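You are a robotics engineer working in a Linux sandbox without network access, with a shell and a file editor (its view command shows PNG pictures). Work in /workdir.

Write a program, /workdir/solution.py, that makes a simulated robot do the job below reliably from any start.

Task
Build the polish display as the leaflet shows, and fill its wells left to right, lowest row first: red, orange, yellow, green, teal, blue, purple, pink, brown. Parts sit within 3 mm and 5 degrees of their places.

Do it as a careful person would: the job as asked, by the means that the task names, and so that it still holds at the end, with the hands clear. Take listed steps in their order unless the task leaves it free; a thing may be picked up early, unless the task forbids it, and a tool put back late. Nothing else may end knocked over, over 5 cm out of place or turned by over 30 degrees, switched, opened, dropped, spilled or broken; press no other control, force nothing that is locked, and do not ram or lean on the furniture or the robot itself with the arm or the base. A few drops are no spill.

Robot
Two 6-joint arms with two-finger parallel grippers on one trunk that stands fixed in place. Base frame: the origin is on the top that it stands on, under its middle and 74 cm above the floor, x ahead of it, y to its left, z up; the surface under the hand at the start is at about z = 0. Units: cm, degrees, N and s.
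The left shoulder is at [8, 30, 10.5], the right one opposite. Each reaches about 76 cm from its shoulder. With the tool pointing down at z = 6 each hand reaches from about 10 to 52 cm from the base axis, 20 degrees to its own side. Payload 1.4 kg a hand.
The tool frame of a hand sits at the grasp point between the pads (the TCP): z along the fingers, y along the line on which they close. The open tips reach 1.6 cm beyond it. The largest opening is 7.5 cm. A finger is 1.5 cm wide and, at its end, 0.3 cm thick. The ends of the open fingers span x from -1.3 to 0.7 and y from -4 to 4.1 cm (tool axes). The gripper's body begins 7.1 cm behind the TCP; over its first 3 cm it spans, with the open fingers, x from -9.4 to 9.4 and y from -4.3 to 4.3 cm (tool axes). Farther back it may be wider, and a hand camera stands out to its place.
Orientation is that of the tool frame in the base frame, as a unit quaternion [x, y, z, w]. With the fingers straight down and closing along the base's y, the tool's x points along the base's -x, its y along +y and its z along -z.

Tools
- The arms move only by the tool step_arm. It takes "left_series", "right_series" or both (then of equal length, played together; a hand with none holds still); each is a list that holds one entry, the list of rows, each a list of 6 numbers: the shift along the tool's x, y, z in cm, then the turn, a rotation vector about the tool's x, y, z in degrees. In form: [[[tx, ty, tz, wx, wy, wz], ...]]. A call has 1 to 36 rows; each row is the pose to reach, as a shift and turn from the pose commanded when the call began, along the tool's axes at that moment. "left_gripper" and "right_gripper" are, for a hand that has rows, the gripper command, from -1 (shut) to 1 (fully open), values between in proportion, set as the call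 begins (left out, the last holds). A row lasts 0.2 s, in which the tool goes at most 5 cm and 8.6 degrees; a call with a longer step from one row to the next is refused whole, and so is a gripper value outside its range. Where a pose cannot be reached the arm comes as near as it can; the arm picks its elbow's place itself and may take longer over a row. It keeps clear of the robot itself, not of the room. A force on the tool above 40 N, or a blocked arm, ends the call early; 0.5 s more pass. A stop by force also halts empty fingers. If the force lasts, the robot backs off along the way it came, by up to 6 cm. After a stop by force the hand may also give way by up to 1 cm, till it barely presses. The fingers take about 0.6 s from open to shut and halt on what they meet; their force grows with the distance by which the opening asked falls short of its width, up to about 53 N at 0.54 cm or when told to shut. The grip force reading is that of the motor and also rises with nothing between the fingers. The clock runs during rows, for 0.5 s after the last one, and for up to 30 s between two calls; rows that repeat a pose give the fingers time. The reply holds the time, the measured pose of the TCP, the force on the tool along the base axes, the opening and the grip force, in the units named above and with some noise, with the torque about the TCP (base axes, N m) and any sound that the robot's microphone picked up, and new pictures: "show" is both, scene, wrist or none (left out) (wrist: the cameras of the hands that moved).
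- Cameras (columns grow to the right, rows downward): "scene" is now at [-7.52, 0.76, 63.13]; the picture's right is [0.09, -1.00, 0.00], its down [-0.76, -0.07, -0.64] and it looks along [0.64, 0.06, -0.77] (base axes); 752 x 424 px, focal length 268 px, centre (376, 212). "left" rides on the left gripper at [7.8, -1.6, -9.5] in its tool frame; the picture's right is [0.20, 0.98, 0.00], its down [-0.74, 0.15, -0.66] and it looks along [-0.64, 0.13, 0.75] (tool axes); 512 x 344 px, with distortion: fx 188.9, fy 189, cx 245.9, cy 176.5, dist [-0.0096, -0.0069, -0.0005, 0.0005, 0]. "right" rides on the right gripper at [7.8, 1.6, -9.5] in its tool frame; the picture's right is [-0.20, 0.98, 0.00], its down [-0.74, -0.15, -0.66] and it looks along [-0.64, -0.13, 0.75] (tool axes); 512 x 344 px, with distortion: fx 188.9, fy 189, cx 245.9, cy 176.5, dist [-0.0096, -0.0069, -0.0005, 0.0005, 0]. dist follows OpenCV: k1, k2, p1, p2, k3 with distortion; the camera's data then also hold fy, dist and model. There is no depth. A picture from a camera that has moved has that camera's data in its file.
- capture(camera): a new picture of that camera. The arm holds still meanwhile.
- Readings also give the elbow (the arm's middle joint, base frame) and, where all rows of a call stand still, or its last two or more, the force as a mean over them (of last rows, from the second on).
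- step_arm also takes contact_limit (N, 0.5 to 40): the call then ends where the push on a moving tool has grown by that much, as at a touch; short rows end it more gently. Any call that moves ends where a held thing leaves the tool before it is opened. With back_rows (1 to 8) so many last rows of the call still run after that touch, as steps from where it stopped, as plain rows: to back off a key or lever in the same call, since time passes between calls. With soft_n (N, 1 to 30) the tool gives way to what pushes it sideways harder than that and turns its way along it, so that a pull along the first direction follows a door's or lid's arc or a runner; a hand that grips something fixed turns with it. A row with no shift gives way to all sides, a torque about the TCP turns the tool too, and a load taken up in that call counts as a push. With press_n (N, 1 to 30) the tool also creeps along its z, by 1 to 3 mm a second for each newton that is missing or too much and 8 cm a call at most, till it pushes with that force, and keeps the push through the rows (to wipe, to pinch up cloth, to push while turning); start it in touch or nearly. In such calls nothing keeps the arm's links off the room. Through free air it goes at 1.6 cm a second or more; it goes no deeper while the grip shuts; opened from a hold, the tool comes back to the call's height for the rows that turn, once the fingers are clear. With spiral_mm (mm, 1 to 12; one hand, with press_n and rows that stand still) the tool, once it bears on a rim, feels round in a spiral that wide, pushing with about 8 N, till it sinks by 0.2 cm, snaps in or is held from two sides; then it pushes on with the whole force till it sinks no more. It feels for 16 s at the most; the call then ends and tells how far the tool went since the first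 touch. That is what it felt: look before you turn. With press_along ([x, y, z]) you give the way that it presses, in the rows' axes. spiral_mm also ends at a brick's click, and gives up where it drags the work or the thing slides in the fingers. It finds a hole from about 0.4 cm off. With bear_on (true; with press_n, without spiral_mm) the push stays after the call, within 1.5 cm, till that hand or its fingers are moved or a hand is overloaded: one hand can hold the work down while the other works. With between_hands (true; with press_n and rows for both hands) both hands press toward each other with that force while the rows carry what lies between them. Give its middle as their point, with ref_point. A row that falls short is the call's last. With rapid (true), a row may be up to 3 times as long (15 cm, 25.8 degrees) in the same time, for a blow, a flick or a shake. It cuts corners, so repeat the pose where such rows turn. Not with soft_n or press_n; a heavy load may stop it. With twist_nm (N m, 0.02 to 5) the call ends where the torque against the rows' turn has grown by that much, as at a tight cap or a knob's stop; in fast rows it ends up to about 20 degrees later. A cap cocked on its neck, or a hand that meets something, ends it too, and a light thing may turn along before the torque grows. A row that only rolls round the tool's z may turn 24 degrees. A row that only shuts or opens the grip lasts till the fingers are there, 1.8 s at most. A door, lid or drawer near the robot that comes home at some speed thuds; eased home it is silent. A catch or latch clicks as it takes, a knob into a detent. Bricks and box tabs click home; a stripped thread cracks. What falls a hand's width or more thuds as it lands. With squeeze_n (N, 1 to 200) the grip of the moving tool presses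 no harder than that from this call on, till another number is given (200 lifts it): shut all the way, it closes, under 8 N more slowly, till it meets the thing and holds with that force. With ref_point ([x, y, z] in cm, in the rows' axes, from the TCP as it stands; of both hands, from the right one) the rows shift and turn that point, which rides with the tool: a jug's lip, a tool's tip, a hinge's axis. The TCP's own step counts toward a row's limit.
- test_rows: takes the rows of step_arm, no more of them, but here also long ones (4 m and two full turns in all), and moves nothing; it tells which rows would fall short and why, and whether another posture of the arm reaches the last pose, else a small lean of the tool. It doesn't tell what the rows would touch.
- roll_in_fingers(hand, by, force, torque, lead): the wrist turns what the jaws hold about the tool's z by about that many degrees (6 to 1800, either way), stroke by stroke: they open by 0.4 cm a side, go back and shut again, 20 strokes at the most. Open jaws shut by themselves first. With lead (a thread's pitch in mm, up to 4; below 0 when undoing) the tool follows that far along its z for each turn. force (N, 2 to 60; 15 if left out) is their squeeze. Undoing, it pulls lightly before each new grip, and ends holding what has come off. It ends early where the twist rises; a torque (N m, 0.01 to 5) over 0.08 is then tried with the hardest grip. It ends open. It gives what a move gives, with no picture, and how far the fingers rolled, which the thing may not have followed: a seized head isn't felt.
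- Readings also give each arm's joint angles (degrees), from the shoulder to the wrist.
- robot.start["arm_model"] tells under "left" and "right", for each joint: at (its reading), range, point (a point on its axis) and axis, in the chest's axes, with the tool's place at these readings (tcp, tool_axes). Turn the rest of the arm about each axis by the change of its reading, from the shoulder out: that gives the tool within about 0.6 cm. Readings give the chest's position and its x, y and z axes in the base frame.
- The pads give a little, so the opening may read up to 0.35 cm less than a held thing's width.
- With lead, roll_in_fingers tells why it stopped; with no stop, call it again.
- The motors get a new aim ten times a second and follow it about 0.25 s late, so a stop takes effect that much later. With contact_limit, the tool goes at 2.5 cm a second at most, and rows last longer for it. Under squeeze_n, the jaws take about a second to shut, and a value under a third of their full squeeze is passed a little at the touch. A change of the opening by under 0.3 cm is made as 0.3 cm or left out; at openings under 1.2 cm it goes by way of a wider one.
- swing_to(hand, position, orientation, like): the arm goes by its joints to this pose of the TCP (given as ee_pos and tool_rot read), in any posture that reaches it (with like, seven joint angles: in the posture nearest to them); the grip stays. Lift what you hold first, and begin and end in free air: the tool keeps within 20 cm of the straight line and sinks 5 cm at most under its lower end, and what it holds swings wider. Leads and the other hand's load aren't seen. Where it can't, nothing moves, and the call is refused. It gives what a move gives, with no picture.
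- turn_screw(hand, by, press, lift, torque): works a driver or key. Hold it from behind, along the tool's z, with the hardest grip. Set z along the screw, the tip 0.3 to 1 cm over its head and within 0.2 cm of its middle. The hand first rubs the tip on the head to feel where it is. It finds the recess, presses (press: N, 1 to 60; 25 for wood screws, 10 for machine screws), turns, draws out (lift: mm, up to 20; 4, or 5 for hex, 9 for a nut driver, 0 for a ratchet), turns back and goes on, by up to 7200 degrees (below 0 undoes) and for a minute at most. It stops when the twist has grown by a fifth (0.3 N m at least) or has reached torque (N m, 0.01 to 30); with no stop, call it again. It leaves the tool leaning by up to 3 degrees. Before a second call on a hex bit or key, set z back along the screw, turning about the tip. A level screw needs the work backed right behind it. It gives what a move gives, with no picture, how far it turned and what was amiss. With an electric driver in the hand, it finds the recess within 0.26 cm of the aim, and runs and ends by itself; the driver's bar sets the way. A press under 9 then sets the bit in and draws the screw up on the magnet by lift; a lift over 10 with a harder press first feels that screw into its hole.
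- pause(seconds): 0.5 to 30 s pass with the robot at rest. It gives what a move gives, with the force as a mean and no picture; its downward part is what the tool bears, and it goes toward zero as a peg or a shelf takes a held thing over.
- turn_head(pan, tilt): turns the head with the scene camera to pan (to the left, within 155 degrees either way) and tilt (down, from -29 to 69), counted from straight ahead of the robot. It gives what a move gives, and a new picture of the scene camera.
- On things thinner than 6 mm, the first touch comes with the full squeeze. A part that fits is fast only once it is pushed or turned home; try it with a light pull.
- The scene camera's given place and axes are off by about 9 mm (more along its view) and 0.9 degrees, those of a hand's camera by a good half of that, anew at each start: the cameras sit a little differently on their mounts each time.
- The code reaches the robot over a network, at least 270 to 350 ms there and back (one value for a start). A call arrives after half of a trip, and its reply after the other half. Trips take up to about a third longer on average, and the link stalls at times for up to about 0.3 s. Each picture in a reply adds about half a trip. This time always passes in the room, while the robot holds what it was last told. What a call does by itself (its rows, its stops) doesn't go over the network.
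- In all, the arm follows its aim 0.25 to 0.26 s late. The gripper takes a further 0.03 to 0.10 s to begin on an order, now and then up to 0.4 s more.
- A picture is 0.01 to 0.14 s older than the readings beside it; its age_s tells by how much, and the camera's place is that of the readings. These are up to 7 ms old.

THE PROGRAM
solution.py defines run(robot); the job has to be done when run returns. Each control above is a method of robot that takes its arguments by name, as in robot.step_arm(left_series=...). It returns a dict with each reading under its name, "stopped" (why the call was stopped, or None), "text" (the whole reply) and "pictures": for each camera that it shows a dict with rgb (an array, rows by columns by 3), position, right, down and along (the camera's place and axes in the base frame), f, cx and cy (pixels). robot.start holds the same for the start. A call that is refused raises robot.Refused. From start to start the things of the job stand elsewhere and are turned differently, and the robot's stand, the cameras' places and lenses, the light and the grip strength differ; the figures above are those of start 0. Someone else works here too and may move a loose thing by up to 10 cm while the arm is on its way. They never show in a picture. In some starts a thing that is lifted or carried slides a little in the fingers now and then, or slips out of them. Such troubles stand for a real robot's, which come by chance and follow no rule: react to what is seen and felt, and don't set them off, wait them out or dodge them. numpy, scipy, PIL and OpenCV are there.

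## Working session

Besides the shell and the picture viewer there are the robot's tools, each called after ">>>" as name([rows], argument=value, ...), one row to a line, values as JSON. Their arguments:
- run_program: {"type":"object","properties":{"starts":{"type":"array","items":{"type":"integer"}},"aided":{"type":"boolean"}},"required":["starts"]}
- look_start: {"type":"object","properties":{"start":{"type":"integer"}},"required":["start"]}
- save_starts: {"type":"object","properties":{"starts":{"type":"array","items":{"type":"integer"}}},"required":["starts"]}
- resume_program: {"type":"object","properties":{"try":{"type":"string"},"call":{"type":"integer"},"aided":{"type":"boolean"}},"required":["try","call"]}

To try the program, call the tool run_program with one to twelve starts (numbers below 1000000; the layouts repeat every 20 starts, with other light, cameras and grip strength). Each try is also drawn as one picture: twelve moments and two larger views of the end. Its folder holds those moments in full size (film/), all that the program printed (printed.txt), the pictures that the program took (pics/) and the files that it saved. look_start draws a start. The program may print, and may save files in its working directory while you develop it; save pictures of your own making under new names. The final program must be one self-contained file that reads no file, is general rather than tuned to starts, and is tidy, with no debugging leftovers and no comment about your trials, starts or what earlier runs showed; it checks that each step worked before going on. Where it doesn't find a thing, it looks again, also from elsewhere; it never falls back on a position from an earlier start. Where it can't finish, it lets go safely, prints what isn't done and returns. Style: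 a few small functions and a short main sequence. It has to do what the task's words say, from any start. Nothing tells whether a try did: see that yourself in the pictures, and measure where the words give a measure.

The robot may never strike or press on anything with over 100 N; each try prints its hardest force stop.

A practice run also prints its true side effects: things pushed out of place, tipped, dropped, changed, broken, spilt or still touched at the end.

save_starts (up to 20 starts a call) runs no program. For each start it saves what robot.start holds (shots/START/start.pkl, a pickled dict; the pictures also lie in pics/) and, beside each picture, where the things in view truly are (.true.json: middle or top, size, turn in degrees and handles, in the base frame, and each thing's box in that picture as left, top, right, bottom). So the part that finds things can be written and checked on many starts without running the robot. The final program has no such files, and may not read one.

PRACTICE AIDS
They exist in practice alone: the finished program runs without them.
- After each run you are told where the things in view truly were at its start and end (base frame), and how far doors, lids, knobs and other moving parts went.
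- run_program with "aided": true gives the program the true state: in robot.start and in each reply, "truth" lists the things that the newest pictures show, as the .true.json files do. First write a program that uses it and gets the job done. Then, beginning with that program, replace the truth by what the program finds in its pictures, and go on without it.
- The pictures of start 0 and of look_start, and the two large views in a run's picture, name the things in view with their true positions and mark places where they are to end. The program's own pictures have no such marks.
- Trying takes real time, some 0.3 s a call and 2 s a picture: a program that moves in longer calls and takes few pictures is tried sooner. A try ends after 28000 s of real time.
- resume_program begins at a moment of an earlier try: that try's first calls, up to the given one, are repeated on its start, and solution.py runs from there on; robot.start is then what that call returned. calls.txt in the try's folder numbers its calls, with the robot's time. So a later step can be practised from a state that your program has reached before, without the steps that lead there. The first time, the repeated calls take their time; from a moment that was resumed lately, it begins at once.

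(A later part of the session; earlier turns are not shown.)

```bash
cd /workdir/dev/src; cat 10_* 20_* 25_*
```

```text
"""Builds the polish display and fills its wells.

Every part is followed in the pictures by its edges, in one Kalman filter that also learns where the
arms and cameras truly are. Grips, views and paths are planned against that model of the table.
Lengths are in cm. A part's frame lies at the middle of its underside, with x to the back, y to the
left and z up as it sits in the finished display.
"""
import itertools

import cv2
import numpy as np
from scipy.optimize import linear_sum_assignment
from scipy.spatial import ConvexHull
from scipy.spatial.transform import Rotation

inv, norm = np.linalg.inv, np.linalg.norm
X, Y, Z = np.eye(3)
DEG = np.pi / 180
RANDOM = np.random.default_rng(0)


# ---------------------------------------------------------------- poses

def pose(rotation, position):
    T = np.eye(4)
    T[:3, :3], T[:3, 3] = rotation, position
    return T


def shift(x=0., y=0., z=0.):
    """The pose of a shift; arrays give an array of poses."""
    T = np.zeros(np.broadcast(x, y, z).shape + (4, 4)) + np.eye(4)
    T[..., 0, 3], T[..., 1, 3], T[..., 2, 3] = x, y, z
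    return T


def turn(axis, degrees):
    """The turn about a unit axis; an array of angles gives an array of poses."""
    a = np.asarray(degrees, float)[..., None, None] * DEG
    K = np.zeros((4, 4))
    K[:3, :3] = np.cross(np.eye(3), axis)
    return np.eye(4) + np.sin(a) * K + (1 - np.cos(a)) * (K @ K)


def about(point, T):
    """The motion T, with its turn taken about the point."""
    return shift(*point) @ T @ shift(*-np.asarray(point, float))


def to_pose(step):
    """The pose of a step: a shift and a rotation vector in radians."""
    return pose(cv2.Rodrigues(np.array(step[3:], float))[0], step[:3])


def to_step(T):
    return np.r_[T[:3, 3], Rotation.from_matrix(T[:3, :3]).as_rotvec()]


def adjoint(T):
    R = T[:3, :3]
    return np.block([[R, np.cross(T[:3, 3], R.T).T], [np.zeros((3, 3)), R]])


def apply(T, points):
    return np.asarray(points, float) @ np.swapaxes(T[..., :3, :3], -1, -2) + (T[..., None, :3, 3] if T.ndim > 2 else T[:3, 3])


def unit(v):
    return v / (norm(v, axis=-1, keepdims=True) + 1e-12)


def gap(A, B):
    """How far apart two poses are, in cm and in degrees."""
    step = to_step(inv(A) @ B)
    return norm(step[:3]), norm(step[3:]) / DEG


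def between(A, B, cm=1., degrees=3.):
    """Poses on the straight way from A to B, without A, in steps no longer than given."""
    step = to_step(inv(A) @ B)
    n = int(max(norm(step[:3]) / cm, norm(step[3:]) / DEG / degrees)) + 1
    return [A @ to_pose(step * i / n) for i in range(1, n + 1)]


def spread(cm, degrees):
    """Six standard deviations of a pose, each given once or for x, y and z."""
    return np.r_[np.ones(3) * cm, np.ones(3) * degrees * DEG]


# ---------------------------------------------------------------- the arms' build

DOWN = turn(Y, 180)
UPPER_ARM, FOREARM, WRIST = 26.4, 25.23, 7.39
LINKS = (shift(6, 0, 10.5), shift(x=2), shift(z=UPPER_ARM), shift(x=FOREARM), shift(z=-WRIST), shift())
AXES = (Z, Y, Y, Y, X, Z)
TOOL = DOWN @ shift(4.4, 0, 16.64)
JOINT_LOW = np.array([-130, -80, -78, -164.2, -88, -118])
JOINT_HIGH = np.array([130, 118, 71.2, 11.7, 88, 118])
SHOULDER_Y = 30.


def chain(joints, side):
    """The frames of the six links and of the tool; side is 1 for the left arm and -1 for the right."""
    frames = [shift(y=side * SHOULDER_Y)]
    for i, (link, axis) in enumerate(zip(LINKS, AXES)):
        frames.append(frames[-1] @ link @ turn(axis, joints[..., i]))
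    return frames[1:] + [frames[-1] @ TOOL]


def solve_joints(tool, side):
    """The joint angles of a tool pose or an array of them; the arm is straight where it is out of reach."""
    wrist = tool @ inv(TOOL)
    x, y, z = np.moveaxis(wrist[..., :3, 3] - (6, side * SHOULDER_Y, 10.5), -1, 0)
    heading = np.arctan2(y, x)
    M = turn(Z, -heading / DEG) @ wrist
    lean = np.arctan2(M[..., 0, 2], M[..., 2, 2])
    x, z = np.hypot(x, y) - 2 + WRIST * np.sin(lean), z + WRIST * np.cos(lean)
    bend = np.arccos(np.clip((x * x + z * z - UPPER_ARM ** 2 - FOREARM ** 2) / (2 * UPPER_ARM * FOREARM), -1, 1))
    shoulder = np.arctan2(x, z) - np.arctan2(FOREARM * np.sin(bend), UPPER_ARM + FOREARM * np.cos(bend))
    elbow = bend - np.pi / 2
    return np.stack([heading, shoulder, elbow, lean - shoulder - elbow, -np.arcsin(np.clip(M[..., 1, 2], -1, 1)),
                     np.arctan2(M[..., 1, 0], M[..., 1, 1])], -1) / DEG


# ---------------------------------------------------------------- shapes

def box(x, y, z):
    """A box from its three ranges; a single number is a size about zero."""
    return np.array([(-r / 2, r / 2) if np.isscalar(r) else r for r in (x, y, z)], float)


def corners(b):
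    return np.array(list(itertools.product(*b)))


def planes(points):
    """The six faces of a box or wedge with these corners, as rows (normal, offset)."""
    return np.unique(ConvexHull(points).equations.round(4), axis=0)


def spaced(low, high, step):
    return np.linspace(low, high, max(2, int(np.ceil((high - low) / step)) + 1))


def skin(boxes, step=.8):
    """Points all over the faces of boxes."""
    grids = [np.stack(np.meshgrid(*(spaced(*r, step) for r in b), indexing='ij'), -1).reshape(-1, 3) for b in boxes]
    return np.vstack([g[((g == b[:, 0]) | (g == b[:, 1])).any(1)] for g, b in zip(grids, boxes)])


def edge(a, b, face1, face2, radius=0., tone=0, rim=0, gloss=0., step=.3):
    """Points along an edge, as rows: place, direction, the normals of its two faces, its rounding, the index of
    the tone that it bounds, whether it is a rim (seen on face 1, which is lighter than what lies toward face 2) or
    shows only as an outline, and the sine of the angle under which its faces only mirror their surroundings."""
    a, b = np.array(a, float), np.array(b, float)
    n = max(2, round(norm(b - a) / step))
    places = a + (b - a) * ((np.arange(n)[:, None] + 1) / (n + 1))
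    return np.c_[places, np.tile(np.r_[unit(b - a), face1, face2, radius, tone, rim, gloss], (n, 1))]


def outline(boxes, radius=0., gloss=0., step=.3):
    """The outer edges of boxes that touch each other."""
    rows = []
    for b in boxes:
        for k, s, t in itertools.product(range(3), (0, 1), (0, 1)):
            i, j = (k + 1) % 3, (k + 2) % 3
            ends = np.zeros((2, 3))
            ends[:, k] = b[k] + (radius, -radius)
            ends[:, i], ends[:, j] = b[i, s] - (2 * s - 1) * radius, b[j, t] - (2 * t - 1) * radius
            e = edge(*ends, np.eye(3)[i] * (2 * s - 1), np.eye(3)[j] * (2 * t - 1), radius, gloss=gloss, step=step)
            touching = sum(((e[:, :3] > o[:, 0] - .1) & (e[:, :3] < o[:, 1] + .1)).all(1) for o in boxes)
            rows.append(e[touching == 1])
    return np.vstack(rows)


def rim(x, y, length, width, z, hole, inset=0., step=.3):
    """The edges of a rectangle on a light top: the top's own border, or that of a darker hole in it."""
    rows = []
    for out, reach, along, half in ((X, length / 2, Y, width / 2), (Y, width / 2, X, length / 2)):
        for s in (-1, 1):
            middle, run = (x, y, z) + s * reach * out, (half - inset) * along
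            rows.append(edge(middle - run, middle + run, Z, -s * out if hole else s * out, rim=1, step=step))
    return np.vstack(rows)


def cylinder(radius, low, high, tone):
    """The outline of an upright cylinder and of its top."""
    rows = [edge((0, 0, low), (0, 0, high), a, b, radius, tone) for a, b in ((X, Y), (Y, -X), (-X, -Y), (-Y, X))]
    for out in turn(Z, np.arange(0, 360, 20))[:, :3, 0]:
        rows.append([np.r_[radius * out + high * Z, np.cross(Z, out), Z, out, 0, tone, 0, 0]])
    return np.vstack(rows)


class Shape:
    def __init__(self, boxes, edges):
        self.boxes, self.edges = np.array(boxes), np.vstack(edges)
        self.planes = np.array([planes(corners(b)) for b in boxes])
        self.balls = np.pad(skin(boxes), ((0, 0), (0, 1)))
        self.bounds = np.c_[self.boxes[..., 0].min(0), self.boxes[..., 1].max(0)]
        self.middle = self.bounds.mean(1)


SLOT_Y, SLOT_FLOOR, FOOT_TOP, TRAY_TOP = 8.8, .5, 1.8, .8
WELL_FLOOR, SHELF_TOP, BOTTLE_SHOULDER = .6, 1.6, 3.4
WELL_Y = (5.2, 0., -5.2)
# The steps of a panel from front to back: their ends and height, and the middle, length and top of the tab on each.
STEPS = ((-9.2, -7.4, 2.1, -8.4, .8, 3.4), (-7.4, -2.4, 3.5, -4.9, 2., 4.8), (-2.4, 2.6, 7., .1, 2., 8.3),
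         (2.6, 7.6, 10.5, 5.1, 2., 11.8), (7.6, 9.2, 18.8, 8.4, .8, 20.1))
PANEL_BOXES = [b for front, back, height, x, length, top in STEPS for b in (
    box((front, back), .8, (0, height)), box((x - length / 2, x + length / 2), .8, (height, top)))]
BOTTLE_BODY, BOTTLE_CAP = box(2.6, 2.6, (0, BOTTLE_SHOULDER)), box(1.4, 1.4, (BOTTLE_SHOULDER, 6.4))
POLE, RACK = box((-9, 2.5), 7, (0, 70)), box(21, 5.6, (-1, 1.8))
WALLS = box((35, 99), 300, 200), box(300, (57, 99), 200)  # behind and to the left of the foot's middle

FOOT = Shape([box(20, 22, (0, FOOT_TOP))],
             [rim(0, 0, 20, 22, FOOT_TOP, False, .6, .8), edge((-9.24, -4.5, FOOT_TOP), (-9.24, 4.5, FOOT_TOP), Z, -X, rim=1, step=.6)]
             + [rim(0, y, 18.44, .84, FOOT_TOP, True, step=.4) for y in (-SLOT_Y, SLOT_Y)])
LEAFLET = Shape([box(30, 43, (-.4, 0))], [rim(0, 0, 30, 43, 0, False, .6, 1.)])
PANEL = Shape(PANEL_BOXES, [outline(PANEL_BOXES, gloss=.25)])
SHELF = Shape([box(4.2, 20.6, (0, SHELF_TOP))],
              [rim(0, 0, 4.2, 20.6, SHELF_TOP, False, .3, .5)] + [rim(0, y, 2.68, 2.68, SHELF_TOP, True, step=.4) for y in WELL_Y]
              + [rim(0, y, 2.06, .86, SHELF_TOP, True) for y in (-SLOT_Y, SLOT_Y)])
RAIL = Shape([box(1.6, 20.6, (0, 1.8))], [outline([box(1.6, 20.6, (0, 1.8))], .08, .1)])
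HEADER = Shape([box(1.6, 20.6, (0, 3.6))], [outline([box(1.6, 20.6, (0, 3.6))], .08, .3)])
BOTTLE = Shape([BOTTLE_BODY, BOTTLE_CAP], [outline([BOTTLE_BODY], .33, .36, .2), cylinder(.7, BOTTLE_SHOULDER + .3, 6.4, 1)])

# The finger on the tool's +y side, with its inner face at y = 0: its sections from tip to root, each as z, the
# far and the near x, and the inner and the outer y; and the line that its camera sees around it.
FINGER_SECTIONS = np.array([(1.55, -.6, .6, 0, .27), (-1.2, -3.3, .6, 0, .75), (-5, -8, .7, .3, 2.4), (-7.1, -9.4, .7, .3, 2.4)])
FINGER_LINE = np.array([(-3.27, .1, -1.5), (-.6, 0, 1.55), (.6, 0, 1.52), (.6, .27, 1.52), (.6, .75, -1.17), (.6, 2, -4.2)])
FULL_OPENING = 7.5


def finger_edges(opening):
    """The outline of both fingers, in the form that seen_edges() gives."""
    inward = ((1, 1, -1), (0, 1, -1), -Z, -Y, -Y)
    rows = np.vstack([edge(a, b, way, (0, 1, 0), step=.2)[:, :11] for a, b, way in zip(FINGER_LINE, FINGER_LINE[1:], inward)])
    rows[:, 1] += opening / 2
    return np.vstack([rows, rows * np.r_[np.tile((1, -1, 1), 3), 1, 1]])


class Body:
    """A moving part of the robot: solids that hide and block, and balls (middle, radius) that may bump."""

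    def __init__(self, solids, balls):
        self.planes, self.balls = np.array([planes(points) for points in solids]), np.array(balls, float)


def finger(side):
    def section(z, far, near, inner, outer, step):
        return [(x, side * y, z, 0) for x in spaced(far, near, step) for y in spaced(inner, outer, step)]
    pairs = list(zip(FINGER_SECTIONS, FINGER_SECTIONS[1:]))
    return Body([np.array(section(*a, 99) + section(*b, 99))[:, :3] for a, b in pairs],
                [ball for a, b in pairs for cut in np.linspace(a, b, 4) for ball in section(*cut, .8 if a[0] > 0 else 1.3)])


def rods(*specs):
    """A body of rods, each given by its two ends and its radius."""
    return Body([corners(np.c_[np.minimum(a, b) - r, np.maximum(a, b) + r]) for a, b, r in specs],
                [(*p, r) for a, b, r in specs for p in np.linspace(a, b, int(1.5 * norm(np.subtract(b, a)) / r) + 1)])


FINGERS = {1: finger(1), -1: finger(-1)}
PALM_BOX = box((-9.4, .7), 9.4, (-10, -6.1))
PALM = Body([corners(PALM_BOX)], np.pad(skin([PALM_BOX], 1.3), ((0, 0), (0, 1)), constant_values=.4))
CAMERA_MOUNT = {s: pose(Rotation.from_matrix([(.2025 * s, -.7391, -.6424), (.9793, .1525 * s, .1333 * s), (0, -.656, .7547)]).as_matrix(),
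                        (7.78, -1.615 * s, -9.5)) for s in (1, -1)}
CAMERA_BODY = {s: rods(((8.7, -1.8 * s, -10.5), (8.7, -1.8 * s, -10.5), 2.1), ((0, -s, -11.7), (7, -s, -11.7), 1.2)) for s in (1, -1)}
CAMERA_SOLIDS = (7, 8)  # their places among all solids of an arm
# The links, by the index of their frame in chain().
LINK_BODIES = {0: rods(((0, 0, -7), (0, 0, 0), 5.5)), 1: rods(((0, 0, 2), (0, 0, UPPER_ARM), 4.5)), 2: rods(((0, 0, .7), (FOREARM, 0, .7), 4.2)),
               3: rods(((4, 0, -WRIST), (7, 0, -WRIST), 3.6)), 5: rods(((0, 0, 1), (0, 0, -5), 3.2))}


# ---------------------------------------------------------------- how each kind of part is held and put in

# The tool's pose in the part, the width between the pads, whether the pads lie on flat faces, and the cost of
# the grip for carrying the part and for putting it in.
GRIP = np.dtype([('pose', float, (4, 4)), ('width', float), ('flat', bool), ('carrying', float), ('inserting', float)])
PAD = np.array([(x, 0, z) for z in np.arange(-1.1, 1.5, .25) for x in np.arange(z - 2.05, .6, .25)])


def hand_bodies(tool, opening, side):
    """The parts of a hand with their poses."""
    return [(FINGERS[s], tool @ shift(y=s * opening / 2)) for s in (1, -1)] + [(PALM, tool), (CAMERA_BODY[side], tool)]


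def pinches(boxes, axis, width, spots, depths, flat=True):
    """Grips from all round a closing axis, with the finger tips some depth beyond a spot (x, y, z, cost of inserting)."""
    across = pose(Rotation.align_vectors([axis], [Y])[0].as_matrix(), 0)
    rows = []
    for spot, depth, roll, angle in itertools.product(spots, depths, (0, 180), range(0, 360, 15)):
        T = shift(*spot[:3]) @ across @ turn(Y, angle) @ turn(Z, roll) @ shift(z=depth - 1.55)
        pad = apply(T, PAD)
        area = .0625 * np.any([((pad > b[:, 0]) & (pad < b[:, 1])).all(1) for b in boxes], axis=0).sum()
        if area > 1.3:
            weakness = 3 / area + (0 if flat else .5)
            rows.append((T, width, flat, weakness + .05 * norm(spot[:2]), weakness + spot[3] + 3 * (1 + T[2, 2])))
    return np.array(rows, GRIP)


def keyed(lead, keys):
    """A way into a seat through keys: a shift, tilts about x and y at the leading point, and a turn about z."""
    x, y, z, about_x, about_y, about_z = np.transpose(keys)
    return shift(x, y, z) @ turn(Z, about_z) @ about(lead, turn(X, about_x) @ turn(Y, about_y))


def panel_ways():
    """A rear corner dips into the slot and is pushed to its side and its end; then the panel is righted."""
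    return [keyed((9.2, -.4 * s, 0), [
        (-.5, .35 * s, 2.7, 7 * s, 4, 0), (-.5, .35 * s, .9, 7 * s, 4, 0), (-.5, -s, .7, 7 * s, 4, 0), (-.5, 0, .2, 0, 4, 0),
        (.6, 0, .2, 0, 4, 0), (.5, 0, -.2, 0, -.5, 0), (0, 0, -.4, 0, 0, 0)]) for s in (1, -1)]


def plate_ways(tab, inset, tilt, end):
    """Tilted, the plate lands on the tabs' front edges and is swept sideways till they catch; it is pushed back
    against them, with a waggle that brings both ends home, and levelled."""
    return [keyed((-tab / 2, 0, 0), [
        (-inset, 0, 2.8, 0, -tilt, 0), (-inset, 0, 1.05, 0, -tilt, 0), (-inset, .6, 1, 0, -tilt, 0), (-inset, -.6, .9, 0, -tilt, 0),
        (-inset, .4, .8, 0, -tilt, 0), (-inset, 0, .8, 0, -tilt, 0), (.5, 0, .7, 0, -tilt, .7), (.5, 0, .6, 0, -tilt, -.7),
        (.4, 0, .4, 0, -2, 0), (0, 0, end, 0, -1.5, 0)])]


def bottle_ways():
    """Tilted, a corner dips into the well and is pushed into the well's corner; then the bottle is righted and
    turned to and fro till it sinks."""
    return [keyed((1.3 * a, 1.3 * b, 0), [
        (-.35 * a, -.35 * b, 2.3, -7 * b, 7 * a, 0), (-.35 * a, -.35 * b, .6, -7 * b, 7 * a, 0), (.4 * a, .6 * b, .4, -7 * b, 7 * a, 0),
        (.4 * a, .6 * b, .2, 0, 0, 0), (0, 0, 0, 0, 0, 0), (0, 0, -.1, 0, 0, 6), (0, 0, -.2, 0, 0, -6), (0, 0, -.2, 0, 0, 0)])
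        for a in (1, -1) for b in (1, -1)]


class Kind:
    """A kind of part: the turns that leave it the same, the ways it can lie and how far it may slant from them, its
    grips, its ways into a seat, and the room that the hand needs there."""

    def __init__(self, shape, turns, rests, slant, grips=(), ways=(), room=.1):
        self.shape, self.slant, self.room, self.loose = shape, slant, room, bool(grips)
        self.ways = np.array([way @ turn(Z, 360 * k / turns) for way in ways for k in range(turns)])
        self.span = 360 / turns
        # The keys that the part truly reaches; at the others it is stopped short.
        self.stops = [k for k, key in enumerate(ways[0]) if k == 1 or not key[:2, 3].any()] if ways else []
        self.rests = [shift(z=-apply(T, shape.balls[:, :3])[:, 2].min()) @ T @ shift(*-shape.middle * (1, 1, 0)) for T in rests]
        self.grips = np.concatenate(grips) if grips else None


def bar_grips(shape, depths, costs):
    """Grips across and over a bar; costs are those of inserting it from places along it."""
    (_, width), _, (_, height) = shape.bounds
    spots = [(0, y, height / 2, cost) for place, cost in costs.items() for y in {place, -place}]
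    return [pinches(shape.boxes, X, 2 * width, spots, depths), pinches(shape.boxes, Z, height, spots, (.25, .55))]


UPRIGHT = np.eye(4)
ROLLED = [UPRIGHT, turn(Y, 90), turn(Y, -90), turn(Y, 180)]
LEAFLETS = Kind(LEAFLET, 1, [turn(Y, -60)], (1, 3))
FEET = Kind(FOOT, 1, [UPRIGHT], (.2, .2))
PANELS = Kind(PANEL, 1, [UPRIGHT, turn(X, 90), turn(X, -90)], (1.5, .5),
              [pinches(PANEL_BOXES, Y, .8, [(3.6, 0, 6.3, 0), (5, 0, 7.5, .5), (-4.5, 0, 1.8, np.inf), (8.4, 0, 14, np.inf)], (1.55,)),
               pinches(PANEL_BOXES, X, 1.6, [(8.4, 0, 12.8, np.inf), (8.4, 0, 14.5, np.inf)], (.25, .55))], panel_ways())
SHELVES = Kind(SHELF, 2, ROLLED, (1.2, 4), bar_grips(SHELF, (.25, .45), {0: 0, 2.6: 1, 6.5: np.inf}), plate_ways(2, .5, 8, -.2))
RAILS = Kind(RAIL, 2, ROLLED, (1.2, 4), bar_grips(RAIL, (.25, .5), {0: 0, 2.6: 1, 6.5: np.inf}), plate_ways(.8, .3, 14, .3), -.45)
HEADERS = Kind(HEADER, 2, ROLLED, (1.2, 4), bar_grips(HEADER, (.25, 1.), {0: 0, 2.6: .5, 5: 1.5, 7.5: 3}), plate_ways(.8, .3, 14, -.1))
BOTTLES = Kind(BOTTLE, 4, [UPRIGHT, turn(Y, 90)], (.7, .7),
               [pinches([BOTTLE_BODY], axis, 2.6, [(0, 0, 2.4, 0), (0, 0, 1.5, .5)], (0, .4, .9)) for axis in (X, Y)]
               + [pinches([BOTTLE_CAP], axis, 1.4, [(0, 0, 4.9, 1.5)], (.8, 1.3), False) for axis in turn(Z, np.arange(0, 180, 22.5))[:, :3, 0]],
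               bottle_ways())
```

```bash
cd /workdir/dev/src; cat 30_* 40_*
```

```text
# ---------------------------------------------------------------- pictures

# The hues, saturations and values between which a colour fades in and, where four are given, out again.
STRONG, LIT = (.3, .65), (15, 50)
TONES = {'red': ((-14, -4, 6, 24), (.5, .85), (60, 110)), 'orange': ((10, 22, 28, 35), (.5, .85), (75, 130)),
         'yellow': ((44, 48.5, 55, 70), (.45, .8), (70, 130)), 'green': ((50, 100, 130, 150), STRONG, LIT),
         'teal': ((155, 175, 192, 210), STRONG, LIT), 'blue': ((200, 218, 236, 262), STRONG, LIT),
         'purple': ((245, 268, 290, 330), STRONG, LIT), 'pink': ((-45, -30, -16, 22), (.1, .33), (70, 165)),
         'brown': ((5, 16, 27, 37), STRONG, (15, 40, 95, 130)), 'gold': ((37, 43, 48, 54), (.4, .8), (30, 80)),
         'rose': ((-40, -26, -6, 24), (.15, .4), LIT)}


def ramp(value, middle, width):
    return np.clip((value - middle) / width + .5, 0, 1)


def sample(image, pixels):
    """The image's values at an array of pixels; outside it, those at its border."""
    flat = pixels.reshape(-1, 2).astype(np.float32)
    rows = np.resize(flat, (len(flat) // 1024 + 1, 1024, 2))
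    values = cv2.remap(image, rows, None, cv2.INTER_LINEAR, borderMode=cv2.BORDER_REPLICATE).reshape(-1, *image.shape[2:])
    return values[:len(flat)].reshape(pixels.shape[:-1] + image.shape[2:])


class Picture:
    def __init__(self, data, camera, robot):
        self.camera, self.solids = camera, robot @ camera.pose()
        self.focal, self.centre = np.array([data['f'], data.get('fy', data['f'])]), np.array([data['cx'], data['cy']])
        self.distortion = np.array(data.get('dist', np.zeros(5)), float)
        rgb = data['rgb'].astype(np.float32)
        self.size = np.array(rgb.shape[1::-1])
        plain = rgb[(rgb.min(2) > .72 * rgb.max(2)) & (rgb.min(2) > 60)]
        cast = np.median(plain / plain.mean(1, keepdims=True), 0) if len(plain) > 500 else 1
        self.rgb = (rgb / cast * 200 / np.percentile(rgb.mean(2), 97)).astype(np.float32)
        self.glare = .93 * 255 * 200 / np.percentile(rgb.mean(2), 97)
        self.hsv = cv2.cvtColor(self.rgb, cv2.COLOR_RGB2HSV)
        self.cache = {}

    def robot(self):
        """The solids of the arms as they stood for this picture."""
        return self.solids @ inv(self.camera.pose())

    def project(self, points):
        """The pixels of points in the camera's frame."""
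        x, y = np.moveaxis(points[..., :2] / np.maximum(points[..., 2:], .5), -1, 0)
        k1, k2, p1, p2, k3 = self.distortion
        r = np.minimum(x * x + y * y, 3.5)
        scale = 1 + r * (k1 + r * (k2 + r * k3))
        bent = x * scale + 2 * p1 * x * y + p2 * (r + 2 * x * x), y * scale + p1 * (r + 2 * y * y) + 2 * p2 * x * y
        return np.stack(bent, -1) * self.focal + self.centre

    def rays(self, pixels):
        flat = cv2.undistortPoints(((pixels - self.centre) / self.focal).reshape(-1, 1, 2), np.eye(3), self.distortion)
        return np.c_[flat[:, 0], np.ones(len(flat))]

    def contains(self, points, border=3):
        pixels = self.project(points)
        return (pixels > border).all(-1) & (pixels < self.size - 1 - border).all(-1) & (points[..., 2] > 2)

    def tone(self, name):
        """How much each pixel has of a tone, from 0 to about 1."""
        if name not in self.cache:
            hue, saturation, value = np.moveaxis(self.hsv, 2, 0)
            if name == 'white':
                amount = self.rgb.min(2) / 160
            elif name == 'black':
                amount = 1 - self.rgb[..., 1] / 130
            else:
                first = TONES[name][0][0]
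                amount = np.prod([np.interp(channel, knots, (0, 1, 1, 0)[:len(knots)])
                                  for channel, knots in zip(((hue - first) % 360 + first, saturation, value), TONES[name])], axis=0)
                # Glossy faces mirror their surroundings and lose their hue, but most stay more vivid than those.
                vivid = ramp(saturation, .65, .6) * ramp(value, 45, 40) * (name not in ('pink', 'rose'))
                amount = amount + .4 * (1 - amount) * vivid
                if name == 'gold':
                    amount = np.maximum(amount, ramp(self.rgb[..., 1], self.glare, 30))
            self.cache[name] = amount.astype(np.float32)
        return self.cache[name]

    def slopes(self, name, blur):
        """The gradient of a tone, or with no name of the colours, scaled so that a step of 1 gives about 1."""
        if (name, blur) not in self.cache:
            image = cv2.GaussianBlur(self.tone(name) if name else self.rgb / 200, (0, 0), blur)
            self.cache[name, blur] = [cv2.Sobel(image, -1, *d) * np.hypot(blur, .8) * .31 for d in ((1, 0), (0, 1))]
        return self.cache[name, blur]

    def slope(self, name, blur, pixels, normals):
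        du, dv = (sample(image, pixels) for image in self.slopes(name, blur))
        return du * normals[..., 0] + dv * normals[..., 1] if name else du * normals[..., :1] + dv * normals[..., 1:]


def hidden(eye, points, solids):
    """Which points lie in or behind convex solids, given by their planes."""
    at_eye = solids[..., :3] @ eye + solids[..., 3]
    rate = (solids[..., :3] @ (points - eye).T).astype(np.float32)
    with np.errstate(divide='ignore', invalid='ignore'):
        crossing = -at_eye[..., None].astype(np.float32) / rate
    enter = np.where(rate < 0, crossing, 0).max(1)
    leave = np.where(rate >= 0, crossing, 1).min(1)
    return ((np.maximum(enter, 0) < np.minimum(leave, 1))).any(0)


def grown(solids, margin):
    return solids - (0, 0, 0, margin)


def seen_edges(shape, eye):
    """The edge points of a shape that show from the eye: place, direction, way toward more of the tone, tone index,
    and how surely they show. A glossy face seen at a grazing angle may or may not keep its tone, so both its edges count."""
    e = shape.edges
    place, along, face1, face2, radius, is_rim = e[:, :3], e[:, 3:6], e[:, 6:9], e[:, 9:12], e[:, 12:13], e[:, 14] > 0
    view = unit(eye - place)
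    facing = np.array([(face * view).sum(1) for face in (face1, face2)])
    (least, most), mirrors, unclear = np.sort(facing, 0), .12 * (e[:, 15] > 0), .4 * (e[:, 15] > 0)
    out = unit(np.cross(along, view))
    out *= np.sign((out * (face1 + face2)).sum(1))[:, None]
    out[is_rim] = face2[is_rim]
    place = place + radius * out
    shows = np.where(is_rim, facing[0] > .15, (least < 0) & (most > mirrors) | (least < unclear) & (most > unclear))
    shows &= np.abs((along * view).sum(1)) < .97
    shows[shows] = ~hidden(eye, place[shows] + .03 * out[shows], grown(shape.planes, -.05 - .2 * (shape is BOTTLE)))
    return np.c_[place, along, -out, e[:, 13], np.where(is_rim | (least < mirrors) & (most > unclear), 1, .3)][shows]


SWELL = .04


class EdgeFit:
    """Fits the pose of a shape before a camera to one picture, from a guess and its covariance."""

    def __init__(self, picture, edges, tones, guess, covariance):
        self.picture, self.tones, self.guess, self.covariance = picture, tones, guess, covariance
        pixels = picture.project(apply(guess, edges[:, :3]))
        self.edges = edges[np.unique(np.c_[pixels // 2.5, edges[:, 6:9].round()], axis=0, return_index=True)[1]]

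    def lay(self, step):
        """The edges' pixels, their normals and the pixels' derivatives by a further step."""
        T, project, places = self.guess @ to_pose(step), self.picture.project, self.edges[:, :3]
        points = apply(T, places)
        pixels = project(points)
        by_shift = np.stack([(project(points + .01 * d) - pixels) * 100 for d in T[:3, :3].T], -1)
        along, inward = (np.einsum('nij,nj->ni', by_shift, self.edges[:, k:k + 3]) for k in (3, 6))
        normals = unit(along[:, ::-1] * (1, -1))
        normals *= np.sign((normals * inward).sum(1))[:, None]
        return pixels, normals, np.concatenate([by_shift, np.cross(places[:, None], by_shift)], -1)

    def tone_slope(self, blur, pixels, normals):
        slope = np.zeros(pixels.shape[:-1], np.float32)
        for index, tone in enumerate(self.tones):
            these = self.edges[:, 9] == index
            if these.any():
                slope[these] = self.picture.slope(tone, blur, pixels[these], normals[these, None])
        return slope

    def offsets(self, pixels, normals, reach):
        """How far along each normal the picture's edge lies, and how clear it is (0 to 1)."""
        d = np.arange(-reach - 1, reach + 1.1, .5)
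        line = pixels[:, None] + d[:, None] * normals[:, None]
        slope = self.tone_slope(.7, line, normals)
        strength = slope if self.tones[0] in ('white', 'black') else norm(self.picture.slope(None, .7, line, normals[:, None]), axis=-1)
        before, peak, after = strength[:, :-4], strength[:, 2:-2], strength[:, 4:]
        is_peak = (peak >= strength[:, 1:-3]) & (peak > strength[:, 3:-1])
        clear = np.minimum(slope[:, 2:-2], peak * 2) * is_peak
        pick = np.arange(len(pixels)), (clear * np.exp(-.5 * (d[2:-2] / reach) ** 2)).argmax(1)
        fine = .5 * (before - after)[pick] / np.minimum((before - 2 * peak + after)[pick], -1e-6)
        return d[2:-2][pick[1]] + np.clip(fine, -.5, .5), ramp(clear[pick], .11, .14)

    def settle(self, step):
        """From a first step: the share of the edges found, and the fit's information matrix and vector."""
        prior = inv(self.covariance + np.eye(6) * 1e-12)
        # Blur and gloss make a thing look a little larger or smaller than it is.
        swell = np.hypot(.25, SWELL * self.picture.focal[0] / norm(apply(self.guess, self.edges[:, :3].mean(0))))
        for reach in (3.5, 2.5, 2, 1.5):
            pixels, normals, derivative = self.lay(step)
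            offset, clear = self.offsets(pixels, normals, reach)
            rows = np.einsum('ni,nij->nj', normals, derivative)
            target, common = offset + rows @ step, 0
            for _ in range(3):
                weight = clear / (1 + ((target - rows @ step - common) / (.4 * reach)) ** 2) ** 2 / .6 ** 2
                total, pull = weight.sum() + 8 / swell ** 2, weight @ rows
                information = rows.T @ (rows * weight[:, None]) - np.outer(pull, pull) / total
                vector = rows.T @ (weight * target) - pull * (weight @ target) / total
                step = np.linalg.solve(information + prior, vector)
                common = weight @ (target - rows @ step) / total
        found = (clear > .2) & (np.abs(target - rows @ step - common) < 1)
        return found.sum() / np.maximum(found, self.edges[:, 10]).sum() - .3 * step @ prior @ step / len(found), information, vector, step

    def best(self):
        return max((self.settle(step) for step in likely_steps([self], self.covariance)), key=lambda fit: fit[0])


def likely_steps(fits, covariance):
    """The few steps of a frame that best suit all its fits, found by drawing from its covariance and closing in."""
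    root = np.linalg.cholesky(covariance + np.eye(6) * 1e-12)
    layouts = [(fit, pixels, normals, derivative @ root) for fit in fits for pixels, normals, derivative in [fit.lay(np.zeros(6))]]
    doubt = max(np.sqrt((moves ** 2).sum((1, 2)).mean()) for *_, moves in layouts)
    if doubt < 1.2:
        return [np.zeros(6)]
    draws = RANDOM.normal(size=(int(min(2500, 150 * doubt)), 6)) * 1.2
    for blur in (3, 2, 1.2)[int(doubt < 5):]:
        clear = sum(np.tanh(5 * fit.tone_slope(blur, pixels[:, None] + np.swapaxes(moves @ draws.T, 1, 2), normals)).sum(0)
                    for fit, pixels, normals, moves in layouts)
        best = draws[np.argsort(.3 * (draws ** 2).sum(1) - clear)[:25]]
        draws = np.vstack([best, best[RANDOM.integers(25, size=500)] + RANDOM.normal(size=(500, 6)) * min(.5, .8 * blur / doubt)])
    return [root @ draw for draw in best[[0, 2, 8]]]


# ---------------------------------------------------------------- the estimate of where everything is

NOWHERE = shift(z=-500)


class Filter:
    """One Kalman filter over the errors of all frames."""

    def __init__(self):
        self.covariance, self.blocks = np.zeros((0, 0)), []

    def add(self, owner, deviations):
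        n, m = len(self.covariance), len(deviations)
        self.covariance = np.pad(self.covariance, (0, m))
        self.covariance[n:, n:] = np.diag(deviations ** 2)
        self.blocks.append((owner, slice(n, n + m)))
        return slice(n, n + m)

    def truncate(self, count):
        """Forgets all but the first blocks."""
        del self.blocks[count:]
        size = self.blocks[-1][1].stop
        self.covariance = self.covariance[:size, :size]

    def save(self):
        return self.covariance.copy(), [dict(vars(owner)) for owner, _ in self.blocks]

    def restore(self, saved):
        self.covariance = saved[0].copy()
        for (owner, _), state in zip(self.blocks, saved[1]):
            vars(owner).update(state)

    def fade(self, block, keep, deviations):
        """Keeps a share of what is known about a block and adds new doubt."""
        keep = np.ones(len(deviations)) * keep
        self.covariance[block] *= keep[:, None]
        self.covariance[:, block] *= keep
        self.covariance[block, block] += np.diag(deviations ** 2)

    def relation(self, frame, base):
        """The pose of a frame in a base, its derivative by the errors, and its covariance."""
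        T = frame.pose()
        derivative = adjoint(inv(T)) @ (frame.twists() - base.twists())
        return inv(base.pose()) @ T, derivative, derivative @ self.covariance @ derivative.T

    def correct(self, derivative, information, vector):
        cross = self.covariance @ derivative.T
        gain = cross @ inv(np.eye(6) + information @ derivative @ cross)
        self.covariance -= gain @ information @ cross.T
        self.covariance = (self.covariance + self.covariance.T) / 2
        for owner, block in self.blocks:
            owner.nudge((gain @ vector)[block])

    def tie(self, frame, base, wanted, covariance):
        """Takes it as measured that a frame has the wanted pose in a base."""
        T, derivative, _ = self.relation(frame, base)
        information = inv(covariance)
        self.correct(derivative, information, information @ to_step(inv(T) @ wanted))


class Known:
    """A frame whose pose in the robot's base frame is not in doubt."""

    def __init__(self, filter):
        self.filter, self.place = filter, np.eye(4)

    def pose(self):
        return self.place

    def twists(self):
        return np.zeros((6, len(self.filter.covariance)))


class Frame:
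    """An uncertain pose that rides on a parent."""

    def __init__(self, parent, local, deviations):
        self.filter, self.parent, self.local = parent.filter, parent, local
        self.block = self.filter.add(self, deviations)

    def pose(self):
        return self.parent.pose() @ self.local

    def twists(self):
        twists = self.parent.twists()
        twists[:, self.block] += adjoint(self.pose())
        return twists

    def nudge(self, step):
        self.local = self.local @ to_pose(step)

    def doubt(self, deviations, axes=None):
        """The covariance of deviations along the axes of another pose."""
        lever = np.eye(6) if axes is None else adjoint(inv(self.pose()) @ axes)
        return lever @ np.diag(deviations ** 2) @ lever.T

    def loosen(self, deviations, axes=None):
        self.filter.covariance[self.block, self.block] += self.doubt(deviations, axes)

    def reset(self, parent, local, deviations):
        self.parent, self.local = parent, local
        self.filter.fade(self.block, 0, deviations)

    def attach(self, parent):
        """Lets the frame ride on another parent from where it is."""
        self.local, derivative, _ = self.filter.relation(self, parent)
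        self.parent, covariance = parent, self.filter.covariance
        covariance[self.block] = derivative @ covariance
        covariance[:, self.block] = covariance @ derivative.T


class Thing(Frame):
    """A part. It lies on the ground, rides on the arm that holds it, or sits on its seat on the foot.
    One that is lost stays an obstacle at the place where it was last seen."""

    def __init__(self, ground, name, kind, tones):
        super().__init__(ground, NOWHERE, spread(0, 0))
        self.name, self.kind, self.shape, self.tones = name, kind, kind.shape, tones
        self.found, self.seat, self.misses, self.handled, self.hint = False, None, 0, False, None

    def solids(self):
        return self.shape.planes @ inv(self.pose())

    def middle(self):
        return apply(self.pose(), self.shape.middle)

    def lowest(self):
        return apply(self.pose(), self.shape.balls[:, :3])[:, 2].min()


class Hand:
    """The true pose of a tool: its reading, with each joint off by an offset, a sag under weight and some play."""
    OFFSET = np.array([.7, .7, .9, 2., 2.2, 2.5])
    SAG = np.array([0, .03, .15, .2, .55, 1.])
    PLAY = np.array([.09, .05, .07, .1, .12, .18])
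    MASSES = ((1, (0, 0, 13), 1.2), (2, (13, 0, 0), 1.), (3, (2, 0, -4), .4), (4, (0, 0, 0), .4), (6, (-3, 0, -9), .8))

    def __init__(self, ground, side):
        self.filter, self.side = ground.filter, side
        self.stand = Frame(ground, shift(6, side * SHOULDER_Y), spread(.15, .2))
        self.errors = np.r_[np.zeros(6), self.SAG, np.zeros(6)]
        self.block = self.filter.add(self, np.r_[self.OFFSET, self.SAG * .6, self.PLAY])
        self.joints = None

    def take(self, reading):
        """Takes a new reading of the tool's pose; the play is drawn anew in the joints that have moved."""
        joints = solve_joints(reading, self.side)
        if self.joints is not None:
            self.shake(np.exp(-np.abs(joints - self.joints) / 2.5))
        self.reading, self.joints, self.mix = reading, joints, self.mixing(joints)

    def shake(self, keep, size=1):
        """Keeps a share of the play in each joint and draws the rest anew, in a multiple of its usual size."""
        keep = np.r_[np.ones(12), keep]
        self.errors = self.errors * keep
        self.filter.fade(self.block, keep, np.r_[np.zeros(12), self.PLAY * size] * np.sqrt(1 - keep ** 2))

    def mixing(self, joints):
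        """The matrix that turns the errors into degrees at each joint."""
        frames, torques = chain(joints, self.side), np.zeros(6)
        for link, point, mass in self.MASSES:
            place = apply(frames[link], point)
            for j in range(min(link + 1, 6)):
                (x, y, _), axis = place - frames[j][:3, 3], frames[j][:3, :3] @ AXES[j]
                torques[j] += .098 * mass * (x * axis[1] - y * axis[0])
        return np.hstack([np.eye(6), np.diag(torques), np.eye(6)])

    def misplacement(self):
        return self.stand.pose() @ shift(-6, -self.side * SHOULDER_Y)

    def true_joints(self):
        return self.joints + self.mix @ self.errors

    def frames(self, joints=None):
        """The frames of the links and the tool, as they are or at other true joint angles."""
        return self.misplacement() @ np.array(chain(self.true_joints() if joints is None else joints, self.side))

    def pose(self):
        return self.frames()[6]

    def twists(self):
        frames = self.frames()[:6]
        axes = np.einsum('nij,nj->ni', frames[:, :3, :3], AXES)
        twists = self.stand.twists()
        twists[:, self.block] = np.c_[np.cross(frames[:, :3, 3], axes), axes].T @ self.mix * DEG
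        return twists

    def nudge(self, step):
        self.errors = self.errors + step

    def solve(self, tools):
        """The true joint angles of true poses of the tool."""
        return solve_joints(inv(self.misplacement()) @ tools, self.side)

    def joint_room(self, joints):
        """Degrees left to the nearest joint limit, or to where the wrist comes over the shoulder and the arm would flip."""
        joints = joints - self.errors[:6]
        upper, fore, hand = np.moveaxis(np.cumsum(joints[..., 1:4], -1), -1, 0) * DEG
        out = UPPER_ARM * np.sin(upper) + FOREARM * np.cos(fore) - WRIST * np.sin(hand)
        return np.minimum(np.minimum(joints - JOINT_LOW, JOINT_HIGH - joints).min(-1), 3 * (out - 4))

    def readings_at(self, joints):
        """The poses that the motors read at a series of true joint angles."""
        return chain(np.array([q - self.mixing(q) @ self.errors for q in joints]), self.side)[6]
```

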